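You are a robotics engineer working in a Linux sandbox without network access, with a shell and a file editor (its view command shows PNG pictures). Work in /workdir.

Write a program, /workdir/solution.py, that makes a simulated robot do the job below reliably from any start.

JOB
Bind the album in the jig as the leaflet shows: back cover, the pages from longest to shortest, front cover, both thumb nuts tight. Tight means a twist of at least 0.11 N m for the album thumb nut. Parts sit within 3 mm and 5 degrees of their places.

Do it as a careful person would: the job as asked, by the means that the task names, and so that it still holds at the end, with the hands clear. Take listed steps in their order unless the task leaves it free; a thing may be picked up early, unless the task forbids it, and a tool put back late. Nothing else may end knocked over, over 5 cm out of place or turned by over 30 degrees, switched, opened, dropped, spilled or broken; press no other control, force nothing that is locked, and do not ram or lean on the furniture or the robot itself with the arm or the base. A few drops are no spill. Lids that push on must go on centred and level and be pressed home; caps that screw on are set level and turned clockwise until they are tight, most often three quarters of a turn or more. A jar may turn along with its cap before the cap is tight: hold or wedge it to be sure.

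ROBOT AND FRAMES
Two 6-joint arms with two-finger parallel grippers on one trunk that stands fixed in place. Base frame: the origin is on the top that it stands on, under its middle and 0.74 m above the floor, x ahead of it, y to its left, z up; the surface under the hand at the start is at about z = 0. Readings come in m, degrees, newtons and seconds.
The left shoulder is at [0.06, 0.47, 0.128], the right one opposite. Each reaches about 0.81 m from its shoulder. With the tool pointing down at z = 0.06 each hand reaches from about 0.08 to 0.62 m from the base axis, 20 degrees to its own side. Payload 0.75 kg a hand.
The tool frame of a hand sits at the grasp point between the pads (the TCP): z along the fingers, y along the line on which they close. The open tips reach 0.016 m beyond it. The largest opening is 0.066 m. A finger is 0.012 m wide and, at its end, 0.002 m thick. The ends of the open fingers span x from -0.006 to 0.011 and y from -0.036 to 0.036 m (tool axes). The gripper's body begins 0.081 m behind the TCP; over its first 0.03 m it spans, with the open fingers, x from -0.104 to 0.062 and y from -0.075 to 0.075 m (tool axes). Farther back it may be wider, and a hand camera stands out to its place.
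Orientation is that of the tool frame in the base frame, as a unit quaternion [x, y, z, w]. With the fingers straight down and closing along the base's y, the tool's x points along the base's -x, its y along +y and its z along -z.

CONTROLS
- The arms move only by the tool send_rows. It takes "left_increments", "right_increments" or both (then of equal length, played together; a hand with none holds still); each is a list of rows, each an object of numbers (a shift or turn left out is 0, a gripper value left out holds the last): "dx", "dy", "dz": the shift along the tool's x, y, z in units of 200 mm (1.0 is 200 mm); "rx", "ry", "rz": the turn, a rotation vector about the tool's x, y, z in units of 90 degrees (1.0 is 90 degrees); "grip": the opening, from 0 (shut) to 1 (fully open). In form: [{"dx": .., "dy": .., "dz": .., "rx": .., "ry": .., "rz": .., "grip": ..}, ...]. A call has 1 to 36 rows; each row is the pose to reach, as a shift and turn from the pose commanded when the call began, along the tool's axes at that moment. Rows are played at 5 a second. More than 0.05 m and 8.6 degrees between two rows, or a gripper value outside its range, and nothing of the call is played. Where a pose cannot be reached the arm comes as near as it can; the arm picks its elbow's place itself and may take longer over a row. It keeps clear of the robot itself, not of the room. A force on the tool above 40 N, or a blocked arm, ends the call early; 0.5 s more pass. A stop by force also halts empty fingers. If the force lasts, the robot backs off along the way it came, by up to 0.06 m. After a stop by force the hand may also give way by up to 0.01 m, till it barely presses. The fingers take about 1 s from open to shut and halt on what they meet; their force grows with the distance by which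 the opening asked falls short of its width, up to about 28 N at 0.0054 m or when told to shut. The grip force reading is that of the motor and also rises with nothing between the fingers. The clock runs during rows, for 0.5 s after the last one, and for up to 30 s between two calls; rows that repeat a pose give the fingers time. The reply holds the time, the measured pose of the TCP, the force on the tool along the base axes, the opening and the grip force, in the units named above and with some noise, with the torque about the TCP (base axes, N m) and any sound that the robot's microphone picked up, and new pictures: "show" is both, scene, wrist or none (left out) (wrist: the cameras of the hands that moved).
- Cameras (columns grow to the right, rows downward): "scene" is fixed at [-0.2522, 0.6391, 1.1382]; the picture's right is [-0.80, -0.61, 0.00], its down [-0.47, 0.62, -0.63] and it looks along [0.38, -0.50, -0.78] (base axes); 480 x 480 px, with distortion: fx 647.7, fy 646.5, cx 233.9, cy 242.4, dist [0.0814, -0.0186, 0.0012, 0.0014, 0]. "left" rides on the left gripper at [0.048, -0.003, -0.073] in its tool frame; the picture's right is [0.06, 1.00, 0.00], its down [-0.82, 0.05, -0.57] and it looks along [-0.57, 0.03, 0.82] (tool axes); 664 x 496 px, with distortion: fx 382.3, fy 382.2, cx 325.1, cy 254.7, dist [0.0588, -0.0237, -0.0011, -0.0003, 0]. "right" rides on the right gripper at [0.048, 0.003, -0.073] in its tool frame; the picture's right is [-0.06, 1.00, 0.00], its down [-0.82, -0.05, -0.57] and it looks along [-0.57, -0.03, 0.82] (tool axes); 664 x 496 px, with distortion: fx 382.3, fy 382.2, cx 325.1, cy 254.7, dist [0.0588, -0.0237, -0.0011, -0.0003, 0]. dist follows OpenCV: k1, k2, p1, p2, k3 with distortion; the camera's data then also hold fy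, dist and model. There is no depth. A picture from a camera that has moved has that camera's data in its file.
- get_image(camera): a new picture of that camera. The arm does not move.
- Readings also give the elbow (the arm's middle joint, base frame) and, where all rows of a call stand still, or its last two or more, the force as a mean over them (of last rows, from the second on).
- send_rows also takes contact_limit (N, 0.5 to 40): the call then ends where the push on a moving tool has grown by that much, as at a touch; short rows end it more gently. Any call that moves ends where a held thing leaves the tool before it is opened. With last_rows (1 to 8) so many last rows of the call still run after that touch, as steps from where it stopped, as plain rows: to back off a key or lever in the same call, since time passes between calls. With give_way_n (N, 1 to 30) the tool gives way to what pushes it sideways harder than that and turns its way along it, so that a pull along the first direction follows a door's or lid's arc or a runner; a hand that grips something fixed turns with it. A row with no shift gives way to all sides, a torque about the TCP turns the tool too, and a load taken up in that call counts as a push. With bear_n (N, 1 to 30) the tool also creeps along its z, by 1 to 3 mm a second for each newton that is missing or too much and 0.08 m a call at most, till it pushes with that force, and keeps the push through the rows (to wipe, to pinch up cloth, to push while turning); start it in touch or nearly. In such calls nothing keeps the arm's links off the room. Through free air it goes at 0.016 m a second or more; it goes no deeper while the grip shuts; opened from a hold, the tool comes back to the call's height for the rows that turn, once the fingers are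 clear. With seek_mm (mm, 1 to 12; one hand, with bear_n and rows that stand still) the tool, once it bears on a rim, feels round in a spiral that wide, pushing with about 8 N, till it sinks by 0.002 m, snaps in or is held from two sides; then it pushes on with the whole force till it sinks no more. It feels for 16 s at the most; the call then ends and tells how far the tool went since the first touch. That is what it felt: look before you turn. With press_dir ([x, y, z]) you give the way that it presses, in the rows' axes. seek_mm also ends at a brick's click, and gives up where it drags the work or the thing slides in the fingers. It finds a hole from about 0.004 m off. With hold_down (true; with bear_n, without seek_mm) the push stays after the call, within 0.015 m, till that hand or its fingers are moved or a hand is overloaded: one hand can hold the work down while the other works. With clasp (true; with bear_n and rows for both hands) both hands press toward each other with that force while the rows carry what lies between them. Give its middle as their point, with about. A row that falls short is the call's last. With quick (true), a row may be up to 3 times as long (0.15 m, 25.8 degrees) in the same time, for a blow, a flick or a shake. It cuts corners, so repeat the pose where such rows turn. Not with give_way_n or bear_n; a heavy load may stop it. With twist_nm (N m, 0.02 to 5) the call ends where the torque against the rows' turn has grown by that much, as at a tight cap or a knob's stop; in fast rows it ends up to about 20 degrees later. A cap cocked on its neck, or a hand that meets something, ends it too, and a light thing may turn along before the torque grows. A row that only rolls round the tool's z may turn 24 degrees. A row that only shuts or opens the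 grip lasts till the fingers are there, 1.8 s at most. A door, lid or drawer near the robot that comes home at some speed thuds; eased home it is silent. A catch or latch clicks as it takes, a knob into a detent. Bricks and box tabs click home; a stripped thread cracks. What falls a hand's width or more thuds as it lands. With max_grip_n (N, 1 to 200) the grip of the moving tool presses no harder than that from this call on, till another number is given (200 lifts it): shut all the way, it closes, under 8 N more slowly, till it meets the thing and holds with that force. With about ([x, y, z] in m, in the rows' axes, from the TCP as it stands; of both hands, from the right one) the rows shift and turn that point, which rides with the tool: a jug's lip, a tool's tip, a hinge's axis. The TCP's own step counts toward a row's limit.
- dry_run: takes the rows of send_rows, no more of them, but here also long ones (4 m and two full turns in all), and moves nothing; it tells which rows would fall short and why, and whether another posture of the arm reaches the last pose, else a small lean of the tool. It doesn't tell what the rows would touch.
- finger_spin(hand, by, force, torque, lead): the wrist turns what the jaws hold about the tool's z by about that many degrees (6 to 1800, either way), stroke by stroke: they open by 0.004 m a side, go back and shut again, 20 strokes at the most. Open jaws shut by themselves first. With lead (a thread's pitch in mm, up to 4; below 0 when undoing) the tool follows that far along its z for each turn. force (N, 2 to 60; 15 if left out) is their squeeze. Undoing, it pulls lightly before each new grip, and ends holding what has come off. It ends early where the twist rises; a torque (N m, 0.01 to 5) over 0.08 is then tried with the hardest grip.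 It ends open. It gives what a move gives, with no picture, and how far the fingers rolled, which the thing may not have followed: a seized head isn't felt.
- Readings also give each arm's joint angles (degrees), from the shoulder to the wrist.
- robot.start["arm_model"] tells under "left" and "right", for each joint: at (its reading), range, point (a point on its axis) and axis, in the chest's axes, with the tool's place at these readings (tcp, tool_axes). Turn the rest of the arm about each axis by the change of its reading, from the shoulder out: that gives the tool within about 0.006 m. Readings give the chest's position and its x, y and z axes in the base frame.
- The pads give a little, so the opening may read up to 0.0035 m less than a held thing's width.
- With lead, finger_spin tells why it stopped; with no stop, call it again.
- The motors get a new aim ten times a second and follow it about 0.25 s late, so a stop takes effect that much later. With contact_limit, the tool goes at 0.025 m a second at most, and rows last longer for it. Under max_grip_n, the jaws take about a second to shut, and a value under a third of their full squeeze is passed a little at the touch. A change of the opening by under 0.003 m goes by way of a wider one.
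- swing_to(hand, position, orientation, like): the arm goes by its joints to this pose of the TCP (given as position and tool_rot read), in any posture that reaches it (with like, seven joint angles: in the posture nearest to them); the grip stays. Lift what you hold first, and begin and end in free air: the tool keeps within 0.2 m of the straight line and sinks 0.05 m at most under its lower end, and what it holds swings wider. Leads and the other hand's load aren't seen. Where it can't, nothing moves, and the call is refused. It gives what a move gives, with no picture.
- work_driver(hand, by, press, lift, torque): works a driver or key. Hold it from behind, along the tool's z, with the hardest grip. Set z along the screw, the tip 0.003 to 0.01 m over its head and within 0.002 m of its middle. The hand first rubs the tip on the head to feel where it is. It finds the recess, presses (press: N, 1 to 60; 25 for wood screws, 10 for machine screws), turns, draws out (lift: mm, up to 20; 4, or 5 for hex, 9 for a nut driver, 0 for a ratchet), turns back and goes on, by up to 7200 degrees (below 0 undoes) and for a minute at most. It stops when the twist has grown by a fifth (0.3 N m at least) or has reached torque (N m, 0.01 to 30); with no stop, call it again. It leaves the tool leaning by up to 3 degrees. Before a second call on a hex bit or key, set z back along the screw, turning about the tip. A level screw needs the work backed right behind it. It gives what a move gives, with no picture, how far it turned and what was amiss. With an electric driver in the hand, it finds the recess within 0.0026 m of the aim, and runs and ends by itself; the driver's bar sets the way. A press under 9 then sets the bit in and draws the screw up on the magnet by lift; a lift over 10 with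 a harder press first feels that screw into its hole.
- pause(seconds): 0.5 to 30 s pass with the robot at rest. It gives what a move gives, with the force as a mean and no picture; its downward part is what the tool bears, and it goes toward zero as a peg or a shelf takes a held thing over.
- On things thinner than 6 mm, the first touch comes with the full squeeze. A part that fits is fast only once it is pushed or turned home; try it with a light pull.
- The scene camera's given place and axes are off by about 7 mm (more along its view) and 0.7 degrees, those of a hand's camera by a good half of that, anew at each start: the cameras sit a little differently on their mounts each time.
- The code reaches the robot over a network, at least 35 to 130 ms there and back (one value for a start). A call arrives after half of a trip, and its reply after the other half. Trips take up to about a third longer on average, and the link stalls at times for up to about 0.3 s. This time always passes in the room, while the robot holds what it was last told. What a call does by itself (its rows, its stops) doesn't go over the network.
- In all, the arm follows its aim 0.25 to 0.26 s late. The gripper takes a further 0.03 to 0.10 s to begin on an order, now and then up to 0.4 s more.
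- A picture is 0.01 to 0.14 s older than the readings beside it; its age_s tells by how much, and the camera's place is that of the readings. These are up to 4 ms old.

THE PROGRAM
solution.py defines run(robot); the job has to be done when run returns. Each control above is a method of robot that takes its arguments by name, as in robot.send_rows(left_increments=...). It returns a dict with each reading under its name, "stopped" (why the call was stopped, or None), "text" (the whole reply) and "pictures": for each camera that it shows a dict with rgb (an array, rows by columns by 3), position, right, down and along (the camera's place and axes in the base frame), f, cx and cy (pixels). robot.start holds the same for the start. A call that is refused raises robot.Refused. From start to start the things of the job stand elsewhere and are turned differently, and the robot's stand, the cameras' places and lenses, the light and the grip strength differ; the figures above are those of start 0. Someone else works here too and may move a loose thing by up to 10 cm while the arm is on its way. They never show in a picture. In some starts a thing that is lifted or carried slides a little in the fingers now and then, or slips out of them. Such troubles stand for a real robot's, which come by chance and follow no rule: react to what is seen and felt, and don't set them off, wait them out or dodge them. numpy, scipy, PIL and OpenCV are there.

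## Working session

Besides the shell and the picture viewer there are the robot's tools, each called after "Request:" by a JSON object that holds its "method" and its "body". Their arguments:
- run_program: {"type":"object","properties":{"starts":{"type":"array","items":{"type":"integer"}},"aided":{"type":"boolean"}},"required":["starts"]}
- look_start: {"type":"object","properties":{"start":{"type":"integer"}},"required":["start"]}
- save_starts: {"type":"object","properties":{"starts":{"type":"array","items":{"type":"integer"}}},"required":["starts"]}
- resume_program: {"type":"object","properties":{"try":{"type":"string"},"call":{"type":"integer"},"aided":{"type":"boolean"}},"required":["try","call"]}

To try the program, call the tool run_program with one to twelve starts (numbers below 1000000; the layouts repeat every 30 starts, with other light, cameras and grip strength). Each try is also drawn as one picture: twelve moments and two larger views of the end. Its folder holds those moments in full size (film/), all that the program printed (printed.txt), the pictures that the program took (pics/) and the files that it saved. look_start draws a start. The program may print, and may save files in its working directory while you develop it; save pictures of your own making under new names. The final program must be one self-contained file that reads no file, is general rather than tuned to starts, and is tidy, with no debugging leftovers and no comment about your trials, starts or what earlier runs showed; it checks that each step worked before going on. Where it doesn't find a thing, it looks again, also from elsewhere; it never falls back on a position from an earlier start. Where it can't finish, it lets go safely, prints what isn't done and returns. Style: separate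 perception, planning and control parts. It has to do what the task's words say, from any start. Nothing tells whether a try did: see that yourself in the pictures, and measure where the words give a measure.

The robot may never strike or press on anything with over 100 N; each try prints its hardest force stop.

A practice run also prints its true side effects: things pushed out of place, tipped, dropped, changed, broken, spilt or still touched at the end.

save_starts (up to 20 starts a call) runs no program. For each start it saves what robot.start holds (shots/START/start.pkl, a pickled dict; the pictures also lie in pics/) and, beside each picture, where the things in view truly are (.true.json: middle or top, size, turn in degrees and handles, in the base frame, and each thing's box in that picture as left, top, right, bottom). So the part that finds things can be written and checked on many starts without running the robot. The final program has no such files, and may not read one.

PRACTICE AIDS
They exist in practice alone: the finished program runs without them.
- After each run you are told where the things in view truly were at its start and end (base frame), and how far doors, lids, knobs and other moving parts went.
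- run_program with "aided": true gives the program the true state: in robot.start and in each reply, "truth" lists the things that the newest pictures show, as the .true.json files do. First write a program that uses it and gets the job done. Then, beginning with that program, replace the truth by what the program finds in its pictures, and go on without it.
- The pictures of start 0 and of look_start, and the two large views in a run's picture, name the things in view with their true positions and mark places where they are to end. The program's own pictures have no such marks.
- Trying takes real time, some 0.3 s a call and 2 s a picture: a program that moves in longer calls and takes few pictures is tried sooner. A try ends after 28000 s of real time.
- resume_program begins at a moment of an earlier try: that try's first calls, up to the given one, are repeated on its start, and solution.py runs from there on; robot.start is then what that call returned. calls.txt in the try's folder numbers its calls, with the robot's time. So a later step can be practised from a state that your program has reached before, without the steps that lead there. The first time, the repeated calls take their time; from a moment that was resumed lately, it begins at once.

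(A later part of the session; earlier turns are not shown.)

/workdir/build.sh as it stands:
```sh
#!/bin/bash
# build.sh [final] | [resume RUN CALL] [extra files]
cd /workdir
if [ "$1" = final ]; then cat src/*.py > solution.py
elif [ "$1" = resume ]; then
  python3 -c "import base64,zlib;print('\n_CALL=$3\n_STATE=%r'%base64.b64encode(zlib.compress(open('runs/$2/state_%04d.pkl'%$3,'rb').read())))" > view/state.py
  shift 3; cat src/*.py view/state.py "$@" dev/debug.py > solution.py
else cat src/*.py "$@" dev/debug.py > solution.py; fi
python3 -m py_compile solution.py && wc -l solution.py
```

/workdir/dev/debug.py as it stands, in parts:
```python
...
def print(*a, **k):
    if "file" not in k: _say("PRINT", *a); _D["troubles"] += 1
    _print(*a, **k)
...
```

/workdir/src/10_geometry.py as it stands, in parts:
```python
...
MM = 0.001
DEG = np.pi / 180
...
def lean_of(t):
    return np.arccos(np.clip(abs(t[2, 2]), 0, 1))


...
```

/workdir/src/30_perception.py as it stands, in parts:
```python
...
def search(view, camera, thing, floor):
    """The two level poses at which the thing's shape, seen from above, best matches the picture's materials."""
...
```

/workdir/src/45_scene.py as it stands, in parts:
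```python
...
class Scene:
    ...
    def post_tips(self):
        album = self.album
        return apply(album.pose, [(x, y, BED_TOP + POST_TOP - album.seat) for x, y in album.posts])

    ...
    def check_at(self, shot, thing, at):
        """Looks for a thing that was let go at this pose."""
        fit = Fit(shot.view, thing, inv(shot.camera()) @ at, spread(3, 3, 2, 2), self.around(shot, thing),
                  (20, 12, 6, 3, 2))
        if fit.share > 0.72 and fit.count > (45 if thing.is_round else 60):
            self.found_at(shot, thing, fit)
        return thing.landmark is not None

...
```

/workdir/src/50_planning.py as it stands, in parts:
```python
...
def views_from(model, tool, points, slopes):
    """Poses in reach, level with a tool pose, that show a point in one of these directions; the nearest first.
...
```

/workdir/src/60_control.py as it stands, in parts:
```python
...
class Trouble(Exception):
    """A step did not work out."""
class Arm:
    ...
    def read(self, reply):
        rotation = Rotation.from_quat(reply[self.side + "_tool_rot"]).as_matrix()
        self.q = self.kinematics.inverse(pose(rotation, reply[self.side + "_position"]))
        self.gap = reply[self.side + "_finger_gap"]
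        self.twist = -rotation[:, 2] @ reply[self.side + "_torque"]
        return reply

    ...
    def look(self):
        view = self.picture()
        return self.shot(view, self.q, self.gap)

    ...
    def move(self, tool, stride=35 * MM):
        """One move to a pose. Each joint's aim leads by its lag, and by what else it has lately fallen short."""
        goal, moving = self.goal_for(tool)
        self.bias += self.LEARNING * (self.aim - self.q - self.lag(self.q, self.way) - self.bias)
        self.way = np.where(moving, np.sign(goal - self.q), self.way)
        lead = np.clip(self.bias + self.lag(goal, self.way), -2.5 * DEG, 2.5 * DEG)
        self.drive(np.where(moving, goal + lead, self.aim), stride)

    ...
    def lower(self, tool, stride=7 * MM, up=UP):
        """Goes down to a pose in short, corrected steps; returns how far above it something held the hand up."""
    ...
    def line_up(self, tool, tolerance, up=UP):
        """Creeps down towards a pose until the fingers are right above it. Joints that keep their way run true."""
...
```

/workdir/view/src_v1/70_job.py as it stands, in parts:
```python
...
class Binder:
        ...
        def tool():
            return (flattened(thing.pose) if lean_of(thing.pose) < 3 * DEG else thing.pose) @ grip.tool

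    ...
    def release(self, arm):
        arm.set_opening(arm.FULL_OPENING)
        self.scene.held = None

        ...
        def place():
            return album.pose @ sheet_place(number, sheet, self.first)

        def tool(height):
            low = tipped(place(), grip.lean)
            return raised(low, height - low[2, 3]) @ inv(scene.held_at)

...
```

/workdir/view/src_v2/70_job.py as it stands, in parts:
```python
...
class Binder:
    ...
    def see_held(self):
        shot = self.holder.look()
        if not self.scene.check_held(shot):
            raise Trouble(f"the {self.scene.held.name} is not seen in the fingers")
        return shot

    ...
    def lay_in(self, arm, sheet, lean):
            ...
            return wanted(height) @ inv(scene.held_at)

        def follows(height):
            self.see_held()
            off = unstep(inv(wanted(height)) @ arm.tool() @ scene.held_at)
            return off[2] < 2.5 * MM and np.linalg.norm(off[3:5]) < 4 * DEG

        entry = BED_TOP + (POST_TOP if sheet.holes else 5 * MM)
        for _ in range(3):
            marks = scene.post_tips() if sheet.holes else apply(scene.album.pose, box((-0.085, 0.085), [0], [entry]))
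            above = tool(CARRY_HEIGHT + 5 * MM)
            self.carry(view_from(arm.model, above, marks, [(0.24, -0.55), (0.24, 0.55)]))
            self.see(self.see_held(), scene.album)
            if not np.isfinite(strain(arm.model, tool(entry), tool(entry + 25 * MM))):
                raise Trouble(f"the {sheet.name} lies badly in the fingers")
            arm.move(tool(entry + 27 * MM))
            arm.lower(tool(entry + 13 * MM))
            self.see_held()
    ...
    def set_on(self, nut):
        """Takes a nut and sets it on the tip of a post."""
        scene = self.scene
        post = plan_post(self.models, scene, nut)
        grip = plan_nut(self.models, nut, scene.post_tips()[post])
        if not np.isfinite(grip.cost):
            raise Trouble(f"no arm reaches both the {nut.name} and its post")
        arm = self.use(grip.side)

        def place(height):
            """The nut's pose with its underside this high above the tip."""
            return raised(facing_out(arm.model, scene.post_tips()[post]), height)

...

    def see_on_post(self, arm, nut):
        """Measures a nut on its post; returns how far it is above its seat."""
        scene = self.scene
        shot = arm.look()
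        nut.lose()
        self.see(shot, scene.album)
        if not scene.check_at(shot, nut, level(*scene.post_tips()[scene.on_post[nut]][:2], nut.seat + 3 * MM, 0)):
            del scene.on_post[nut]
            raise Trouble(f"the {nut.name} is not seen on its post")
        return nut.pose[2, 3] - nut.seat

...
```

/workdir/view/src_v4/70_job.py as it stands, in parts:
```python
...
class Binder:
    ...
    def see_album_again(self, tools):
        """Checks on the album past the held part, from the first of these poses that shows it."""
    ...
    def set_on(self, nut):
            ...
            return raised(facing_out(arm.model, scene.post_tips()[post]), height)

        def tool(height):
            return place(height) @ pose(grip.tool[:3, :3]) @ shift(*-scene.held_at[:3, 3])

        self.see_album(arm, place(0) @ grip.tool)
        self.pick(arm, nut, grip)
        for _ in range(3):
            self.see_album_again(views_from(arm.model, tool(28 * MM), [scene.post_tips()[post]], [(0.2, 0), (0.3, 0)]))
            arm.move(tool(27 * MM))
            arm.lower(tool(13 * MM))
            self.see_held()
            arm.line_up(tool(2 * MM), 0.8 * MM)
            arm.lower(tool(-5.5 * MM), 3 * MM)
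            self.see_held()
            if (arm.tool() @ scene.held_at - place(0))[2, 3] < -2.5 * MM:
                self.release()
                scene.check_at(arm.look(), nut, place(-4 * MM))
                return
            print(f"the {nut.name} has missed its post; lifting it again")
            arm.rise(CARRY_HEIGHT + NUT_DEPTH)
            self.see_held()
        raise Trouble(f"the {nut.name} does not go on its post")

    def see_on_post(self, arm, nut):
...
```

```bash
cd /workdir && n=$(grep -n "has missed" runs/043_start13/log.txt | head -1| cut -d: -f1); tail -n +$n runs/043_start13/log.txt | cut -c1-190 | head -22; cat > tools/seton.py <<'E'
import sys,re,glob,numpy as np
rows=[]
for R in sorted(glob.glob('/workdir/runs/0*')):
    if int(R.split('/')[-1][:3])<int(sys.argv[1]) or '042_' in R: continue
    try: L=[l for l in open(R+'/log.txt') if '    fit' not in l]
    except OSError: continue
    nut=False
    for i,l in enumerate(L):
        if 'STEP' in l: nut='nut' in l
        if nut and ' held True' in l and i+3<len(L) and 'lowered' in L[i-1] and ('has missed' in L[i+1] or 'opening' in L[i+1] and 'check_at' in L[i+4]):
            m=re.search(r'to \[(.*?)\] err \[(.*?)\] F \[(.*?)\]',L[i-2]); to,err=[np.array(x.split(),float) for x in m.groups()[:2]]
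            h=float(re.search(r'True \[(.*?)\]',l)[1].split()[2])
            h0=[float(re.search(r'True \[(.*?)\]',x)[1].split()[2]) for x in L[:i] if ' held True' in x][-1]
            nxt=[re.search(r'height (\S+)',x)[1] for x in L[i:i+60] if 'on post' in x][:3]
            rows.append((round(to[2]+err[2]+h*np.cos(np.radians(to[4]))-57.2,1),round(to[2]+err[2]+h0*np.cos(np.radians(to[4]))-57.2,1),R[-12:],'MISS' if 'missed' in L[i+1] else '',to[4],err[:2],m[3],nxt))
rows.sort(key=lambda r:r[0])
print(len(rows),[float(r[0]) for r in rows])
for r in rows[-9:]: print(*r)
E
python3 tools/seton.py 30
```

```text
[667.0 c480 p90] PRINT the first thumb nut has missed its post; lifting it again
[668.9 c481 p90]   move r to [ 237.55   27.62  101.   -109.41    0.28] err [-0.43 -1.42 -5.3  -0.2   0.59 -0.13] F [0.0, 0.3, -5.6]
[669.9 c483 p91]     fit first thumb nut 0.98 65/21 d [ 0.48 -0.11 -0.45 -0.27 -1.64 -0.04] sd [0.39 0.14 0.43 0.57 0.6  2.  ]
[669.9 c483 p91]   held True [ -0.88   0.05 -19.87   0.32   0.08   0.1 ]
[671.2 c484 p91]   move r to [ 242.96   39.73  105.07 -109.57    0.  ] err [-0.54 -0.91 -3.33 -0.18  0.29 -0.19] F [-4.8, -14.7, -4.4]
[672.3 c486 p92]     fit first thumb nut 1.00 68/23 d [ 0.42 -0.04 -0.56 -0.14 -0.44  0.  ] sd [0.34 0.12 0.36 0.5  0.54 2.  ]
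[672.3 c486 p92]   held True [ -0.62   0.04 -20.43   0.19   0.52   0.11]
[672.3 c486 p92]     fit front cover 0.60 54/76 d [-3.18 -0.87  0.13  0.34  0.63  0.37] sd [0.39 0.69 1.96 0.92 0.7  0.24]
[672.3 c486 p92]   noticed [] misfits []
[673.7 c487 p92]   move r to [ 247.13   51.46  105.07 -109.57    0.  ] err [ 0.44 -0.45 -1.4   0.13  0.12  0.34] F [-5.3, -15.7, -4.1]
[674.7 c489 p93]     fit first thumb nut 0.99 67/23 d [ 0.14  0.04 -0.16  0.13 -0.2   0.  ] sd [0.36 0.12 0.39 0.52 0.57 2.  ]
[674.7 c489 p93]   held True [ -0.55   0.05 -20.59   0.32   0.72   0.11]
[674.7 c489 p93]   find front cover pic 93 False
[674.7 c489 p93]     fit front cover 0.28 21/82 d [-2.12 -2.02  1.71  0.39  0.23  0.15] sd [0.22 0.11 0.49 0.88 0.79 0.25]
[674.7 c489 p93]     fit front cover 0.57 68/110 d [-3.59 -0.08 -5.16 -0.71 -1.44 -0.62] sd [1.2  0.08 1.41 0.69 0.9  0.08]
[674.7 c489 p93]     fit front cover 0.57 68/110 d [ 6.92  0.24 -9.41  0.23  1.02 -0.64] sd [0.33 0.07 0.75 0.79 0.64 0.09]
[674.7 c489 p93]     fit front cover 0.62 90/136 d [-1.01 -0.04 -1.6   0.01  0.24 -0.69] sd [0.15 0.06 0.43 0.64 0.65 0.08]
[674.7 c489 p93]     fit front cover 0.62 90/136 d [ 0.96  0.06 -1.81  0.05 -0.26 -0.69] sd [0.15 0.07 0.49 0.75 0.58 0.08]
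[674.7 c489 p93]   noticed [] misfits []
[674.7 c489 p93] PRINT the front cover is not seen where it was
[680.1 c491 p93]   move r to [ 219.12 -222.93   98.38 -122.86    0.11] err [-1.61  0.22 -2.14 -0.04 -0.44  0.4 ] F [2.7, 6.2, -2.4]
[681.7 c492 p93]   move r to [ 219.12 -222.93   48.38 -122.86    0.11] err [ 0.8   5.01  9.9  -0.35 -1.89 -0.06] F [-2.8, -0.1, 20.2]
109 [-5.9, -5.2, -5.0, -5.0, -4.9, -4.9, -4.8, -4.8, -4.7, -4.6, -4.6, -4.6, -4.6, -4.5, -4.5, -4.5, -4.5, -4.4, -4.4, -4.3, -4.3, -4.3, -4.3, -4.2, -4.2, -4.2, -4.2, -4.2, -4.1, -4.1, -4.1, -4.1, -4.1, -4.1, -4.0, -3.9, -3.9, -3.8, -3.8, -3.7, -3.7, -3.7, -3.6, -3.6, -3.6, -3.6, -3.5, -3.5, -3.5, -3.5, -3.5, -3.4, -3.4, -3.4, -3.4, -3.4, -3.4, -3.4, -3.4, -3.4, -3.3, -3.3, -3.3, -3.3, -3.3, -3.3, -3.3, -3.2, -3.2, -3.2, -3.2, -3.2, -3.2, -3.2, -3.2, -3.2, -3.2, -3.1, -3.1, -3.1, -3.1, -3.1, -3.1, -3.1, -3.1, -3.1, -3.1, -3.0, -3.0, -3.0, -2.9, -2.9, -2.9, -2.9, -2.9, -2.9, -2.7, -2.7, -2.5, -2.4, -2.4, -2.3, -2.2, -2.1, -2.1, -2.0, -2.0, -1.8, 5.3]
-2.4 -2.4 /043_start26  20.0 [0.87 0.79] 1.2, 1.6, 5.2 ['5.5', '5.6', '4.6']
-2.3 -2.4 /039_start89  0.0 [-0.09  0.  ] 0.4, 0.7, 8.1 ['6.0', '5.5', '4.7']
-2.2 -2.2 /039_start92  20.0 [ 0.13 -0.14] 1.5, 2.6, 5.2 ['6.2', '6.1', '5.1']
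-2.1 -1.9 /033_start82 MISS 0.0 [ 1.95 -0.1 ] 2.4, -3.4, 7.2 ['5.5', '6.5']
-2.1 -2.2 /040_start29  0.0 [1.37 0.22] 0.5, 1.8, 5.8 ['6.0', '5.9', '5.0']
-2.0 -2.3 041_start103  0.0 [-0.25  0.54] 0.8, 5.5, 4.8 ['5.3', '6.0', '5.6']
-2.0 -1.2 041_start103  0.0 [0.43 0.11] 0.6, 0.4, 2.7 ['5.6', '5.9', '5.8']
-1.8 -2.7 /043_start13 MISS 0.0 [0.51 0.77] 1.2, 4.1, 8.3 []
5.3 5.3 s/043_start5 MISS 0.0 [ 0.1 -0.3] 1.1, -2.5, 2.4 ['5.5', '5.6', '4.9']
```

```bash
cd /workdir && n=$(grep -n "has missed" runs/043_start5/log.txt | head -1| cut -d: -f1); sed -n $((n-12)),$((n))p runs/043_start5/log.txt | grep -v "  fit" | cut -c1-170; cat > tools/forces.py <<'E'
import sys,re,glob,numpy as np
for R in sorted(glob.glob('/workdir/runs/%s_*'%sys.argv[1])):
    step=''; out=[]
    for l in open(R+'/log.txt'):
        if 'STEP' in l or 'PICK' in l: step=' '.join(l.split('] ')[1].split()[:3])
        m=re.search(r'\[ *(\S+) c(\d+).*to \[(.*?)\] err \[(.*?)\] F \[(.*?)\]',l)
        if m:
            F=np.array(m[5].split(','),float)
            if F[2]>float(sys.argv[2]) or np.hypot(*F[:2])>22: out.append('%s c%s %s F%s'%(m[1],m[2],step,F.round()))
    print(R[-11:],out[:6])
E
python3 tools/forces.py 043 12; for s in 26 5 8; do echo == $s; grep -E "DROP|PICK.*nut|PRINT|find.*nut pic [0-9]+ \[" runs/043_start$s/log.txt | tail -n +3 | cut -c1-150; done
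```

```text
[1011.2 c712 p116]   move l to [301.73  33.6   91.98 118.98   0.  ] err [-1.71 -1.89 -0.96 -0.06 -0.34 -0.02] F [-0.5, -1.7, 1.7]
[1011.2 c712 p116]   lowered, left -1.0
[1012.3 c714 p117]   held True [  0.38  -0.05 -22.26  -0.    -1.14   0.13]
[1013.6 c715 p117]   move l to [301.56  33.93  86.47 118.98   0.  ] err [-1.53 -1.26  1.25 -0.13 -0.03  0.06] F [-0.9, -1.0, 2.1]
[1014.6 c716 p117]   move l to [301.56  33.93  86.47 118.98   0.  ] err [-0.42  0.2  -0.95 -0.07  0.06 -0.06] F [0.1, -1.4, 1.3]
[1014.6 c716 p117]   lowered, left -0.9
[1015.6 c717 p117]   move l to [301.56  33.93  82.63 118.98   0.  ] err [-0.11 -0.09  2.47 -0.13 -0.03  0.04] F [-0.1, -0.1, 2.6]
[1016.7 c718 p117]   move l to [301.56  33.93  82.32 118.98   0.  ] err [ 0.1  -0.3   2.4  -0.04 -0.1   0.04] F [1.1, -2.5, 2.4]
[1016.7 c718 p117]   lowered, left 10.7
[1017.7 c720 p118]   held True [  0.37  -0.04 -22.25   0.04  -1.15   0.14]
[1017.7 c720 p118] PRINT the second thumb nut has missed its post; lifting it again
043_start13 ['681.7 c492 PICK first thumb F[-3. -0. 20.]', '682.7 c493 PICK first thumb F[-3.  0. 17.]', '683.7 c494 PICK first thumb F[-2.  0. 18.]', '684.7 c495 PICK first thumb F[-2.  3. 26.]', '685.7 c496 PICK first thumb F[-4.  2. 31.]']
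043_start21 []
043_start26 []
/043_start5 []
/043_start8 []
043_start97 ['1002.8 c694 PICK second thumb F[-1. -2. 12.]']
== 26
[578.8 c374 p75] PICK first thumb nut right [ 265.5  -145.83    5.7   -16.45    0.02] grip [  3.17   0.   -22.29   0.   -20.     0.  ] cost 2.0 lean 0
[605.0 c393 p78] DROP first thumb nut [351.54  21.96  72.83  61.46   0.36]
[609.1 c396 p78] PRINT dropped on purpose
[622.8 c403 p79]   find first thumb nut pic 79 [ 356.95  -52.75   12.98 -172.88   89.98]
[622.8 c403 p79] PICK first thumb nut left [ 356.95  -52.75   12.98 -172.88   89.98] grip [ 12.    0.  -15.5   0.  -70.    0. ] cost 6.2 lean 0
[686.2 c438 p83]   find first thumb nut pic 83 [ 264.74 -138.26    4.2    -1.41    0.  ]
[691.9 c441 p84] PICK first thumb nut right [ 264.75 -138.27    4.21   -3.33    0.  ] grip [  3.17   0.   -22.29   0.   -20.     0.  ] cost 2.1 lean 0
[701.0 c447 p86]   find first thumb nut pic 86 [ 321.45 -192.55    5.24    3.11    0.  ]
[701.0 c447 p86] PRINT the first thumb nut has moved
[710.0 c451 p87] PICK first thumb nut right [ 321.46 -192.55    5.23    6.41    0.  ] grip [  3.17   0.   -22.29   0.   -20.     0.  ] cost 2.1 lean 0
[922.3 c603 p105] PICK second thumb nut left [236.45 291.68   5.99  11.35   0.01] grip [ -0.   0. -21.   0.   0.   0.] cost 0.0 lean 0
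[948.3 c622 p108] DROP second thumb nut [349.24  20.63  72.71 -48.48   1.2 ]
[952.7 c625 p108] PRINT dropped on purpose
[959.8 c631 p109]   find second thumb nut pic 109 [348.85  21.02  40.31   0.1    0.  ]
[959.8 c631 p109] PICK second thumb nut left [348.85  21.02  40.31   0.1    0.  ] grip [  2.35   0.   -22.     0.   -15.     0.  ] cost 2.0 lean 0
[1003.0 c662 p113]   find second thumb nut pic 113 [235.1  293.76   7.72   1.6    0.  ]
[1008.5 c665 p114] PICK second thumb nut left [235.1  293.7    7.72   3.67   0.  ] grip [ -0.   0. -21.   0.   0.   0.] cost 0.0 lean 0
== 5
[585.5 c400 p75] PICK first thumb nut right [ 209.01 -230.58    5.27   -6.78    0.01] grip [ -0.   0. -21.   0.   0.   0.] cost 0.0 lean 0
[611.0 c419 p78] DROP first thumb nut [287.92 -98.91  70.06  60.84   0.07]
[615.2 c422 p78] PRINT dropped on purpose
[622.0 c428 p79]   find first thumb nut pic 79 [ 265.14 -191.16    6.89    1.46    0.  ]
[626.5 c431 p80] PICK first thumb nut right [ 265.14 -191.16    6.9     3.52    0.  ] grip [ -0.   0. -21.   0.   0.   0.] cost 0.0 lean 0
[857.4 c602 p101] PICK second thumb nut left [212.46 172.89   6.45   3.78   0.04] grip [ -0.   0. -21.   0.   0.   0.] cost 0.0 lean 0
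[884.2 c621 p104] DROP second thumb nut [294.19 -49.85  73.81 -61.13   1.66]
[887.8 c624 p104] PRINT dropped on purpose
[901.6 c631 p105]   find second thumb nut pic 105 [294.22 -50.31  49.14  -1.15   0.  ]
[906.5 c632 p105] PICK second thumb nut left [294.22 -50.31  49.14  -1.15   0.  ] grip [  1.55   0.   -21.68   0.   -10.     0.  ] cost 0.5 lean 0
[927.1 c647 p107] PRINT the fingers did not get down to the second thumb nut
[930.9 c650 p107] PICK second thumb nut left [294.4  -49.98  48.3   14.01   0.  ] grip [  4.04   0.   -22.55   0.   -25.     0.  ] cost 2.8 lean 0
[973.3 c683 p111]   find second thumb nut pic 111 [212.89 172.66   7.74  -0.04   0.  ]
[978.9 c686 p112] PICK second thumb nut left [212.89 172.65   7.75  -0.14   0.  ] grip [ -0.   0. -21.   0.   0.   0.] cost 0.0 lean 0
[1017.7 c720 p118] PRINT the second thumb nut has missed its post; lifting it again
== 8
[593.5 c398 p75] PICK first thumb nut right [ 282.58 -241.13    5.62   -3.89    0.01] grip [ -0.   0. -21.   0.   0.   0.] cost 0.1 lean 0
[620.5 c419 p78] DROP first thumb nut [350.62 -95.05  72.06  55.57   0.8 ]
[624.6 c422 p78] PRINT dropped on purpose
[631.3 c428 p79]   find first thumb nut pic 79 [ 354.76 -163.21    1.73   -1.62    0.  ]
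[636.3 c431 p80] PICK first thumb nut right [ 354.75 -163.22    1.76   -3.26    0.  ] grip [ -0.   0. -21.   0.   0.   0.] cost 0.1 lean 0
[866.0 c614 p100] PICK second thumb nut left [244.23 168.25   6.85   4.61   0.03] grip [ -0.   0. -21.   0.   0.   0.] cost 0.0 lean 0
[891.3 c633 p103] DROP second thumb nut [348.58 -34.81  72.17 -55.46   1.31]
[895.0 c636 p103] PRINT dropped on purpose
[909.6 c644 p104]   find second thumb nut pic 104 [ 330.24 -106.99   48.03  174.74   12.61]
[909.6 c644 p104] PICK second thumb nut right [ 330.24 -106.99   48.03  174.74   12.61] grip [   8.48    0.      1.69   -0.   -150.     -0.  ] cost 6.
[920.2 c650 p106] PRINT the second thumb nut lies another way than it seemed
[928.1 c652 p106] PICK second thumb nut left [ 331.09 -100.86   37.25   -0.08   16.15] grip [  3.17   0.   -22.29   0.   -20.     0.  ] cost 2.1 lean 
[933.9 c655 p107] PRINT the second thumb nut lies another way than it seemed
[939.8 c656 p107] PICK second thumb nut right [ 331.07 -106.42   46.53  179.9    16.39] grip [   8.48    0.      1.69   -0.   -150.     -0.  ] cost 6.
[950.6 c662 p109] PRINT the second thumb nut lies another way than it seemed
[958.7 c664 p109] PICK second thumb nut left [ 330.98 -100.85   37.51   -0.07   16.64] grip [  3.17   0.   -22.29   0.   -20.     0.  ] cost 2.1 lean 
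[964.5 c667 p110] PRINT the second thumb nut lies another way than it seemed
[970.4 c668 p110] PICK second thumb nut right [ 330.71 -106.31   47.07  179.99   16.48] grip [   8.48    0.      1.69   -0.   -150.     -0.  ] cost 6.
[1028.4 c701 p115]   find second thumb nut pic 115 [241.17 159.41  18.25 -14.06  89.96]
[1028.4 c701 p115] PICK second thumb nut left [241.17 159.41  18.25 -14.06  89.96] grip [  11.63   -0.    -16.15   76.07   -0.   -163.14] cost 4.0 lea
[1082.7 c732 p119]   find second thumb nut pic 119 [245.96 169.52   5.29  -1.31   0.  ]
[1087.6 c735 p120] PICK second thumb nut left [245.98 169.51   5.31  -3.15   0.  ] grip [ -0.   0. -21.   0.   0.   0.] cost 0.0 lean 0
```

```bash
cd /workdir && cat > view/e4.py <<'E'
s=open('src/70_job.py').read()
a=s.index('        for _ in range(3):\n            self.see_album_again(views_from(arm.model, tool(28 * MM))'); b=s.index('    def see_on_post')
s=s[:a]+'''        self.see_album_again(views_from(arm.model, tool(28 * MM), [scene.post_tips()[post]], [(0.2, 0), (0.3, 0)]))
        arm.move(tool(27 * MM))
        arm.lower(tool(13 * MM))
        self.see_held()
        if lean_of(grip.tool @ scene.held_at) > 7 * DEG:
            raise Trouble(f"the {nut.name} lies askew in the fingers")
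        arm.line_up(tool(2 * MM), 0.8 * MM)
        try:
            for _ in range(3):
                if arm.lower(tool(-5.5 * MM), 3 * MM) < 4 * MM:
                    break
        finally:
            self.release()
        scene.check_at(arm.look(), nut, place(-4 * MM))

'''+s[b:]
s=s.replace('''        """Takes a nut and sets it on the tip of a post."""
''','''        """Takes a nut and sets it on the tip of a post.

        It is let go there in any case: once the thread has caught, lifting the nut would lift the album."""
''')
open('src/70_job.py','w').write(s)
E
python3 view/e4.py; ./build.sh; awk 'length>120{print FILENAME": "FNR}' src/*.py; grep -n "slips" src/70_job.py; grep -n "def standing\|def nut_near" src/*.py; mkdir -p view/src_v8 && cp src/*.py view/src_v8/
```

```text
2002 solution.py
19:        self.slips = dict.fromkeys(self.scene.nuts, 0)      # of the fingers on a nut that resists
358:            if free_turn(nut) > 0 and not self.slips[nut]:
360:            wanted = TIGHT * max(1.8 * 0.9 ** self.slips[nut], 1.1)
366:            self.slips[nut] += twist > 0
src/30_perception.py:332:def standing(placed, middle):
src/45_scene.py:114:    def nut_near(self, shot, nut, upright):Traceback (most recent call last):
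  File "/workdir/view/e4.py", line 2, in <module>
    a=s.index('        for _ in range(3):\n            self.see_album_again(views_from(arm.model, tool(28 * MM))'); b=s.index('    def see_on_post')
ValueError: substring not found
```

Request:
{"method": "run_program", "body": {"starts": [109,110,111,112,113,114,116,117,118,119,120,133]}}

```text
start 109: the program ran to its end; ended at 954 s after 706 calls; force stops 0; side effects: none; picture: runs/044_start109/film.png
truly, at the start (base frame, m): binding jig middle [0.285, -0.08, 0.013], turned -90.0 degrees; album back cover middle [0.31, 0.097, 0.034], turned -6.0 degrees; album page middle [0.324, -0.398, 0.018], turned -4.0 degrees; album page middle [0.334, -0.246, 0.018], turned -4.0 degrees; album page middle [0.335, 0.323, 0.018], turned -6.0 degrees; album page middle [0.319, -0.473, 0.018], turned -4.0 degrees; album page middle [0.329, -0.322, 0.018], turned -4.0 degrees; album page middle [0.318, 0.172, 0.018], turned -6.0 degrees; album front cover middle [0.326, 0.248, 0.018], turned -6.0 degrees; album thumb nut middle [0.193, 0.148, 0.013], turned -96.0 degrees; album thumb nut middle [0.21, -0.276, 0.013], turned -94.0 degrees; first album board middle [0.297, 0.213, 0.008], turned -96.0 degrees; album leaflet middle [0.567, -0.065, 0.133], turned -87.0 degrees; second album board middle [0.302, -0.358, 0.008], turned -94.0 degrees
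truly, at the end (base frame, m): binding jig middle [0.285, -0.08, 0.013], turned -90.0 degrees; album back cover middle [0.285, -0.081, 0.04], turned -90.0 degrees; album page middle [0.285, -0.076, 0.028], turned -90.0 degrees; album page middle [0.285, -0.071, 0.031], turned -90.0 degrees; album page middle [0.286, -0.066, 0.034], turned -90.0 degrees; album page middle [0.284, -0.061, 0.037], turned -90.0 degrees; album page middle [0.285, -0.056, 0.04], turned -90.0 degrees; album page middle [0.285, -0.051, 0.043], turned -90.0 degrees; album front cover middle [0.285, -0.046, 0.046], turned -90.0 degrees; album thumb nut middle [0.304, -0.017, 0.055], turned -118.0 degrees; album thumb nut middle [0.304, -0.077, 0.055], turned -111.0 degrees; second album board middle [0.302, -0.358, 0.008], turned -94.0 degrees; first album board middle [0.297, 0.213, 0.008], turned -96.0 degrees

start 110: the program ran to its end; ended at 979 s after 737 calls; force stops 0; side effects: none; picture: runs/044_start110/film.png
truly, at the start (base frame, m): binding jig middle [0.235, 0.02, 0.013], turned -90.0 degrees; album back cover middle [0.291, 0.187, 0.034], turned 5.0 degrees; album page middle [0.292, -0.325, 0.018], turned 6.0 degrees; album page middle [0.277, -0.173, 0.018], turned 6.0 degrees; album page middle [0.272, 0.414, 0.018], turned 5.0 degrees; album page middle [0.3, -0.4, 0.018], turned 6.0 degrees; album page middle [0.284, -0.249, 0.018], turned 6.0 degrees; album page middle [0.284, 0.263, 0.018], turned 5.0 degrees; album front cover middle [0.278, 0.339, 0.018], turned 5.0 degrees; album thumb nut middle [0.177, -0.222, 0.013], turned -88.0 degrees; second album board middle [0.263, -0.289, 0.008], turned -84.0 degrees; album leaflet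 middle [0.526, 0.04, 0.133], turned -94.0 degrees; first album board middle [0.256, 0.299, 0.008], turned -85.0 degrees
truly, at the end (base frame, m): binding jig middle [0.235, 0.02, 0.013], turned -90.0 degrees; album back cover middle [0.235, 0.019, 0.04], turned -90.0 degrees; album page middle [0.235, 0.023, 0.028], turned -91.0 degrees; album page middle [0.235, 0.029, 0.031], turned -91.0 degrees; album page middle [0.235, 0.034, 0.034], turned -91.0 degrees; album page middle [0.236, 0.039, 0.037], turned -91.0 degrees; album page middle [0.235, 0.044, 0.04], turned -90.0 degrees; album page middle [0.236, 0.049, 0.043], turned -91.0 degrees; album front cover middle [0.236, 0.055, 0.046], turned -91.0 degrees; album thumb nut middle [0.255, 0.083, 0.055], turned -105.0 degrees; album thumb nut middle [0.254, 0.023, 0.055], turned -112.0 degrees; first album board middle [0.256, 0.299, 0.008], turned -85.0 degrees; second album board middle [0.263, -0.289, 0.008], turned -84.0 degrees
the left arm stopped: stopped in row 1 (left hand): the held thing left the tool; the commanded pose is now the measured one

start 111: the program ran to its end; ended at 1043 s after 749 calls; force stops 0; side effects: none; picture: runs/044_start111/film.png
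truly, at the start (base frame, m): binding jig middle [0.285, -0.08, 0.013], turned -90.0 degrees; album back cover middle [0.313, 0.101, 0.034], turned 3.0 degrees; album page middle [0.338, -0.395, 0.018], turned 4.0 degrees; album page middle [0.327, -0.244, 0.018], turned 4.0 degrees; album page middle [0.299, 0.329, 0.018], turned 3.0 degrees; album page middle [0.344, -0.471, 0.018], turned 4.0 degrees; album page middle [0.333, -0.32, 0.018], turned 4.0 degrees; album page middle [0.308, 0.177, 0.018], turned 3.0 degrees; album front cover middle [0.304, 0.253, 0.018], turned 3.0 degrees; album thumb nut middle [0.189, 0.132, 0.013], turned -87.0 degrees; album thumb nut middle [0.208, -0.29, 0.013], turned -86.0 degrees; first album board middle [0.281, 0.214, 0.008], turned -87.0 degrees; second album board middle [0.311, -0.359, 0.008], turned -86.0 degrees; album leaflet middle [0.566, -0.064, 0.133], turned -88.0 degrees
truly, at the end (base frame, m): binding jig middle [0.285, -0.08, 0.013], turned -90.0 degrees; album back cover middle [0.285, -0.081, 0.04], turned -90.0 degrees; album page middle [0.284, -0.076, 0.028], turned -90.0 degrees; album page middle [0.284, -0.073, 0.031], turned -90.0 degrees; album page middle [0.285, -0.067, 0.034], turned -90.0 degrees; album page middle [0.285, -0.061, 0.037], turned -90.0 degrees; album page middle [0.286, -0.056, 0.04], turned -90.0 degrees; album page middle [0.285, -0.051, 0.043], turned -90.0 degrees; album front cover middle [0.285, -0.046, 0.046], turned -91.0 degrees; album thumb nut middle [0.304, -0.017, 0.055], turned -104.0 degrees; album thumb nut middle [0.304, -0.077, 0.055], turned -104.0 degrees; second album board middle [0.311, -0.359, 0.008], turned -86.0 degrees; first album board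 middle [0.281, 0.214, 0.008], turned -87.0 degrees

start 112: the program ran to its end; ended at 965 s after 704 calls; force stops 0; side effects: none; picture: runs/044_start112/film.png
truly, at the start (base frame, m): binding jig middle [0.252, -0.09, 0.013], turned 148.0 degrees; album back cover middle [0.248, 0.091, 0.034], turned -6.0 degrees; album page middle [0.279, -0.39, 0.018], turned 0.0 degrees; album page middle [0.277, -0.238, 0.018], turned 0.0 degrees; album page middle [0.272, 0.317, 0.018], turned -6.0 degrees; album page middle [0.279, -0.466, 0.018], turned 0.0 degrees; album page middle [0.278, -0.314, 0.018], turned 0.0 degrees; album page middle [0.256, 0.166, 0.018], turned -6.0 degrees; album front cover middle [0.264, 0.242, 0.018], turned -6.0 degrees; album thumb nut middle [0.13, 0.141, 0.013], turned -96.0 degrees; album thumb nut middle [0.156, -0.277, 0.013], turned -90.0 degrees; album leaflet middle [0.529, -0.074, 0.133], turned -88.0 degrees; second album board middle [0.253, -0.352, 0.008], turned -90.0 degrees; first album board middle [0.235, 0.207, 0.008], turned -96.0 degrees
truly, at the end (base frame, m): binding jig middle [0.252, -0.09, 0.013], turned 148.0 degrees; album back cover middle [0.252, -0.09, 0.04], turned -33.0 degrees; album page middle [0.248, -0.087, 0.028], turned -32.0 degrees; album page middle [0.244, -0.085, 0.031], turned -32.0 degrees; album page middle [0.24, -0.082, 0.034], turned -32.0 degrees; album page middle [0.236, -0.08, 0.037], turned -32.0 degrees; album page middle [0.232, -0.077, 0.04], turned -32.0 degrees; album page middle [0.227, -0.074, 0.043], turned -32.0 degrees; album front cover middle [0.223, -0.071, 0.046], turned -31.0 degrees; album thumb nut middle [0.209, -0.04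, 0.055], turned -121.0 degrees; album thumb nut middle [0.259, -0.072, 0.055], turned -114.0 degrees; second album board middle [0.253, -0.352, 0.008], turned -90.0 degrees; first album board middle [0.235, 0.207, 0.008], turned -96.0 degrees

start 113: the program ran to its end; ended at 980 s after 754 calls; force stops 0; side effects: none; picture: runs/044_start113/film.png
truly, at the start (base frame, m): binding jig middle [0.326, -0.035, 0.013], turned -57.0 degrees; album back cover middle [0.355, 0.156, 0.034], turned -6.0 degrees; album page middle [0.389, -0.364, 0.018], turned 9.0 degrees; album page middle [0.365, -0.213, 0.018], turned 9.0 degrees; album page middle [0.378, 0.383, 0.018], turned -6.0 degrees; album page middle [0.401, -0.439, 0.018], turned 9.0 degrees; album page middle [0.377, -0.288, 0.018], turned 9.0 degrees; album page middle [0.363, 0.231, 0.018], turned -6.0 degrees; album front cover middle [0.37, 0.307, 0.018], turned -6.0 degrees; album thumb nut middle [0.237, 0.206, 0.013], turned -96.0 degrees; album thumb nut middle [0.25, -0.27, 0.013], turned -81.0 degrees; second album board middle [0.358, -0.33, 0.008], turned -81.0 degrees; first album board middle [0.342, 0.272, 0.008], turned -96.0 degrees; album leaflet middle [0.623, -0.042, 0.133], turned -89.0 degrees
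truly, at the end (base frame, m): binding jig middle [0.326, -0.035, 0.013], turned -57.0 degrees; album back cover middle [0.326, -0.035, 0.04], turned -57.0 degrees; album page middle [0.324, -0.032, 0.028], turned -57.0 degrees; album page middle [0.321, -0.028, 0.031], turned -57.0 degrees; album page middle [0.32, -0.023, 0.034], turned -57.0 degrees; album page middle [0.316, -0.02, 0.037], turned -57.0 degrees; album page middle [0.313, -0.016, 0.04], turned -57.0 degrees; album page middle [0.31, -0.01, 0.043], turned -57.0 degrees; album front cover middle [0.308, -0.006, 0.046], turned -57.0 degrees; album thumb nut middle [0.308, 0.029, 0.055], turned -134.0 degrees; album thumb nut middle [0.34, -0.022, 0.055], turned -93.0 degrees; second album board middle [0.358, -0.33, 0.008], turned -81.0 degrees; first album board middle [0.342, 0.272, 0.008], turned -96.0 degrees
the back cover is caught; lifting it again
the blue page is caught; lifting it again

start 114: the program ran to its end; ended at 954 s after 716 calls; force stops 0; side effects: none; picture: runs/044_start114/film.png
truly, at the start (base frame, m): binding jig middle [0.235, 0.048, 0.013], turned 170.0 degrees; album back cover middle [0.303, 0.178, 0.034], turned 6.0 degrees; album page middle [0.271, -0.291, 0.018], turned 1.0 degrees; album page middle [0.269, -0.139, 0.018], turned 1.0 degrees; album page middle [0.279, 0.405, 0.018], turned 6.0 degrees; album page middle [0.272, -0.367, 0.018], turned 1.0 degrees; album page middle [0.27, -0.215, 0.018], turned 1.0 degrees; album page middle [0.295, 0.254, 0.018], turned 6.0 degrees; album front cover middle [0.287, 0.329, 0.018], turned 6.0 degrees; album thumb nut middle [0.147, -0.179, 0.013], turned -89.0 degrees; album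 leaflet middle [0.534, 0.023, 0.133], turned -91.0 degrees; first album board middle [0.266, 0.289, 0.008], turned -84.0 degrees; second album board middle [0.245, -0.254, 0.008], turned -89.0 degrees
truly, at the end (base frame, m): binding jig middle [0.235, 0.048, 0.013], turned 170.0 degrees; album back cover middle [0.236, 0.048, 0.04], turned -11.0 degrees; album page middle [0.232, 0.049, 0.028], turned -11.0 degrees; album page middle [0.227, 0.049, 0.031], turned -12.0 degrees; album page middle [0.223, 0.05, 0.034], turned -11.0 degrees; album page middle [0.216, 0.052, 0.037], turned -11.0 degrees; album page middle [0.212, 0.053, 0.04], turned -10.0 degrees; album page middle [0.207, 0.053, 0.043], turned -11.0 degrees; album front cover middle [0.201, 0.054, 0.046], turned -11.0 degrees; album thumb nut middle [0.235, 0.067, 0.055], turned -149.0 degrees; album thumb nut middle [0.176, 0.078, 0.055], turned -103.0 degrees; first album board middle [0.266, 0.289, 0.008], turned -84.0 degrees; second album board middle [0.245, -0.254, 0.008], turned -89.0 degrees

start 116: the program ran to its end; ended at 935 s after 697 calls; force stops 0; side effects: none; picture: runs/044_start116/film.png
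truly, at the start (base frame, m): binding jig middle [0.335, 0.07, 0.013], turned -90.0 degrees; album back cover middle [0.346, 0.244, 0.034], turned -5.0 degrees; album page middle [0.39, -0.251, 0.018], turned 4.0 degrees; album page middle [0.379, -0.099, 0.018], turned 4.0 degrees; album page middle [0.367, 0.471, 0.018], turned -5.0 degrees; album page middle [0.395, -0.327, 0.018], turned 4.0 degrees; album page middle [0.385, -0.175, 0.018], turned 4.0 degrees; album page middle [0.353, 0.32, 0.018], turned -5.0 degrees; album front cover middle [0.36, 0.396, 0.018], turned -5.0 degrees; album thumb nut middle [0.228, 0.293, 0.013], turned -95.0 degrees; album thumb nut middle [0.26, -0.145, 0.013], turned -86.0 degrees; first album board middle [0.332, 0.36, 0.008], turned -95.0 degrees; second album board middle [0.362, -0.215, 0.008], turned -86.0 degrees; album leaflet middle [0.615, 0.082, 0.133], turned -92.0 degrees
truly, at the end (base frame, m): binding jig middle [0.335, 0.07, 0.013], turned -90.0 degrees; album back cover middle [0.335, 0.07, 0.04], turned -90.0 degrees; album page middle [0.335, 0.075, 0.028], turned -91.0 degrees; album page middle [0.335, 0.079, 0.031], turned -90.0 degrees; album page middle [0.336, 0.084, 0.034], turned -90.0 degrees; album page middle [0.335, 0.089, 0.037], turned -90.0 degrees; album page middle [0.336, 0.095, 0.04], turned -91.0 degrees; album page middle [0.335, 0.099, 0.043], turned -90.0 degrees; album front cover middle [0.335, 0.105, 0.046], turned -91.0 degrees; album thumb nut middle [0.355, 0.134, 0.055], turned -133.0 degrees; album thumb nut middle [0.354, 0.074, 0.055], turned -103.0 degrees; first album board middle [0.331, 0.36, 0.008], turned -95.0 degrees; second album board middle [0.362,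 -0.215, 0.008], turned -86.0 degrees

start 117: the program ran to its end; ended at 1012 s after 728 calls; force stops 0; side effects: none; picture: runs/044_start117/film.png
truly, at the start (base frame, m): binding jig middle [0.285, -0.03, 0.013], turned -90.0 degrees; album back cover middle [0.299, 0.147, 0.034], turned -6.0 degrees; album page middle [0.33, -0.37, 0.018], turned -4.0 degrees; album page middle [0.342, -0.218, 0.018], turned -4.0 degrees; album page middle [0.323, 0.373, 0.018], turned -6.0 degrees; album page middle [0.325, -0.446, 0.018], turned -4.0 degrees; album page middle [0.336, -0.294, 0.018], turned -4.0 degrees; album page middle [0.307, 0.222, 0.018], turned -6.0 degrees; album front cover middle [0.315, 0.298, 0.018], turned -6.0 degrees; album thumb nut middle [0.182, 0.197, 0.013], turned -96.0 degrees; album thumb nut middle [0.231, -0.261, 0.013], turned -15.0 degrees; album leaflet middle [0.575, -0.014, 0.133], turned -93.0 degrees; first album board middle [0.286, 0.262, 0.008], turned -96.0 degrees; second album board middle [0.308, -0.33, 0.008], turned -94.0 degrees
truly, at the end (base frame, m): binding jig middle [0.286, -0.031, 0.013], turned -91.0 degrees; album back cover middle [0.286, -0.03, 0.04], turned -91.0 degrees; album page middle [0.287, -0.026, 0.028], turned -91.0 degrees; album page middle [0.286, -0.022, 0.031], turned -92.0 degrees; album page middle [0.287, -0.017, 0.034], turned -90.0 degrees; album page middle [0.286, -0.011, 0.037], turned -91.0 degrees; album page middle [0.286, -0.006, 0.04], turned -91.0 degrees; album page middle [0.287, -0.001, 0.043], turned -91.0 degrees; album front cover middle [0.287, 0.004, 0.046], turned -91.0 degrees; album thumb nut middle [0.306, 0.033, 0.055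], turned -131.0 degrees; album thumb nut middle [0.305, -0.027, 0.055], turned -40.0 degrees; second album board middle [0.308, -0.33, 0.008], turned -94.0 degrees; first album board middle [0.286, 0.263, 0.008], turned -96.0 degrees
the first thumb nut is not seen where it was

start 118: the program ran to its end; ended at 1096 s after 733 calls; force stops 0; side effects: none; picture: runs/044_start118/film.png
truly, at the start (base frame, m): binding jig middle [0.335, -0.03, 0.013], turned -90.0 degrees; album back cover middle [0.386, 0.133, 0.034], turned -2.0 degrees; album page middle [0.358, -0.345, 0.018], turned -1.0 degrees; album page middle [0.36, -0.193, 0.018], turned -1.0 degrees; album page middle [0.392, 0.361, 0.018], turned -2.0 degrees; album page middle [0.356, -0.421, 0.018], turned -1.0 degrees; album page middle [0.359, -0.269, 0.018], turned -1.0 degrees; album page middle [0.388, 0.209, 0.018], turned -2.0 degrees; album front cover middle [0.39, 0.285, 0.018], turned -2.0 degrees; album thumb nut middle [0.238, -0.229, 0.013], turned -91.0 degrees; first album board middle [0.364, 0.248, 0.008], turned -92.0 degrees; album leaflet middle [0.62, -0.031, 0.133], turned -87.0 degrees; second album board middle [0.333, -0.307, 0.008], turned -91.0 degrees
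truly, at the end (base frame, m): binding jig middle [0.335, -0.03, 0.013], turned -90.0 degrees; album back cover middle [0.335, -0.03, 0.04], turned -90.0 degrees; album page middle [0.336, -0.026, 0.028], turned -90.0 degrees; album page middle [0.336, -0.021, 0.031], turned -90.0 degrees; album page middle [0.336, -0.016, 0.034], turned -90.0 degrees; album page middle [0.335, -0.011, 0.037], turned -90.0 degrees; album page middle [0.336, -0.006, 0.04], turned -90.0 degrees; album page middle [0.336, -0.001, 0.043], turned -90.0 degrees; album front cover middle [0.336, 0.004, 0.046], turned -90.0 degrees; album thumb nut middle [0.355, 0.034, 0.055], turned -7.0 degrees; album thumb nut middle [0.354, -0.026, 0.055], turned -112.0 degrees; second album board middle [0.333, -0.307, 0.008], turned -91.0 degrees; first album board middle [0.364, 0.248, 0.008], turned -92.0 degrees
the left arm stopped: stopped in row 4 (left hand): the held thing left the tool; the commanded pose is now the measured one
the right arm stopped: stopped in row 1 (right hand): the held thing left the tool; the commanded pose is now the measured one

start 119: the program ran to its end; ended at 947 s after 702 calls; force stops 0; side effects: none; picture: runs/044_start119/film.png
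truly, at the start (base frame, m): binding jig middle [0.232, -0.043, 0.013], turned -27.0 degrees; album back cover middle [0.28, 0.101, 0.034], turned 3.0 degrees; album page middle [0.289, -0.4, 0.018], turned -6.0 degrees; album page middle [0.306, -0.249, 0.018], turned -6.0 degrees; album page middle [0.27, 0.329, 0.018], turned 3.0 degrees; album page middle [0.28, -0.475, 0.018], turned -6.0 degrees; album page middle [0.297, -0.324, 0.018], turned -6.0 degrees; album page middle [0.277, 0.177, 0.018], turned 3.0 degrees; album front cover middle [0.273, 0.253, 0.018], turned 3.0 degrees; album thumb nut middle [0.156, 0.134, 0.013], turned -87.0 degrees; album thumb nut middle [0.18, -0.273, 0.013], turned -96.0 degrees; album leaflet middle [0.527, -0.071, 0.133], turned -90.0 degrees; first album board middle [0.25, 0.214, 0.008], turned -87.0 degrees; second album board middle [0.268, -0.359, 0.008], turned -96.0 degrees
truly, at the end (base frame, m): binding jig middle [0.232, -0.043, 0.013], turned -27.0 degrees; album back cover middle [0.232, -0.043, 0.04], turned -28.0 degrees; album page middle [0.227, -0.042, 0.028], turned -28.0 degrees; album page middle [0.224, -0.04, 0.031], turned -28.0 degrees; album page middle [0.22, -0.036, 0.034], turned -28.0 degrees; album page middle [0.214, -0.034, 0.037], turned -27.0 degrees; album page middle [0.21, -0.031, 0.04], turned -27.0 degrees; album page middle [0.206, -0.029, 0.043], turned -27.0 degrees; album front cover middle [0.202, -0.028, 0.046], turned -27.0 degrees; album thumb nut middle [0.184, 0.004, 0.055], turned -120.0 degrees; album thumb nut middle [0.237, -0.024, 0.055], turned -107.0 degrees; second album board middle [0.268, -0.359, 0.008], turned -96.0 degrees; first album board middle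 [0.25, 0.214, 0.008], turned -87.0 degrees

start 120: the program ran to its end; ended at 981 s after 739 calls; force stops 0; side effects: none; picture: runs/044_start120/film.png
truly, at the start (base frame, m): binding jig middle [0.299, -0.035, 0.013], turned 132.0 degrees; album back cover middle [0.321, 0.14, 0.034], turned -1.0 degrees; album page middle [0.318, -0.347, 0.018], turned 2.0 degrees; album page middle [0.313, -0.195, 0.018], turned 2.0 degrees; album page middle [0.323, 0.368, 0.018], turned -1.0 degrees; album page middle [0.321, -0.423, 0.018], turned 2.0 degrees; album page middle [0.316, -0.271, 0.018], turned 2.0 degrees; album page middle [0.322, 0.216, 0.018], turned -1.0 degrees; album front cover middle [0.322, 0.292, 0.018], turned -1.0 degrees; album thumb nut middle [0.199, 0.179, 0.013], turned -91.0 degrees; album thumb nut middle [0.192, -0.237, 0.013], turned -88.0 degrees; album leaflet middle [0.564, -0.035, 0.133], turned -90.0 degrees; first album board middle [0.297, 0.254, 0.008], turned -91.0 degrees; second album board middle [0.292, -0.31, 0.008], turned -88.0 degrees
truly, at the end (base frame, m): binding jig middle [0.299, -0.035, 0.013], turned 132.0 degrees; album back cover middle [0.299, -0.035, 0.04], turned -48.0 degrees; album page middle [0.297, -0.032, 0.028], turned -48.0 degrees; album page middle [0.294, -0.028, 0.031], turned -48.0 degrees; album page middle [0.291, -0.026, 0.034], turned -48.0 degrees; album page middle [0.288, -0.022, 0.037], turned -48.0 degrees; album page middle [0.284, -0.018, 0.04], turned -48.0 degrees; album page middle [0.28, -0.013, 0.043], turned -48.0 degrees; album front cover middle [0.277, -0.011, 0.046], turned -48.0 degrees; album thumb nut middle [0.271, 0.025,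 0.055], turned -118.0 degrees; album thumb nut middle [0.311, -0.02, 0.055], turned -114.0 degrees; second album board middle [0.292, -0.31, 0.008], turned -88.0 degrees; first album board middle [0.297, 0.254, 0.008], turned -91.0 degrees

start 133: the program ran to its end; ended at 947 s after 682 calls; force stops 0; side effects: none; picture: runs/044_start133/film.png
truly, at the start (base frame, m): binding jig middle [0.298, -0.012, 0.013], turned -19.0 degrees; album back cover middle [0.35, 0.137, 0.034], turned 3.0 degrees; album page middle [0.325, -0.355, 0.018], turned -9.0 degrees; album page middle [0.35, -0.205, 0.018], turned -9.0 degrees; album page middle [0.338, 0.365, 0.018], turned 3.0 degrees; album page middle [0.313, -0.43, 0.018], turned -9.0 degrees; album page middle [0.338, -0.28, 0.018], turned -9.0 degrees; album page middle [0.346, 0.213, 0.018], turned 3.0 degrees; album front cover middle [0.342, 0.289, 0.018], turned 3.0 degrees; album thumb nut middle [0.226, 0.168, 0.013], turned -87.0 degrees; album thumb nut middle [0.223, -0.223, 0.013], turned -99.0 degrees; second album board middle [0.307, -0.314, 0.008], turned -99.0 degrees; first album board middle [0.319, 0.25, 0.008], turned -87.0 degrees; album leaflet middle [0.582, -0.049, 0.133], turned -88.0 degrees
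truly, at the end (base frame, m): binding jig middle [0.298, -0.012, 0.013], turned -19.0 degrees; album back cover middle [0.299, -0.012, 0.04], turned -19.0 degrees; album page middle [0.295, -0.01, 0.028], turned -19.0 degrees; album page middle [0.291, -0.01, 0.031], turned -20.0 degrees; album page middle [0.286, -0.007, 0.034], turned -19.0 degrees; album page middle [0.281, -0.005, 0.037], turned -19.0 degrees; album page middle [0.277, -0.003, 0.04], turned -19.0 degrees; album page middle [0.271, -0.002, 0.043], turned -19.0 degrees; album front cover middle [0.266, -0.001, 0.046], turned -20.0 degrees; album thumb nut middle [0.301, 0.007, 0.055], turned -117.0 degrees; album thumb nut middle [0.244, 0.027, 0.055], turned -111.0 degrees; second album board middle [0.307, -0.314, 0.008], turned -99.0 degrees; first album board middle [0.319, 0.25, 0.008], turned -87.0 degrees
```

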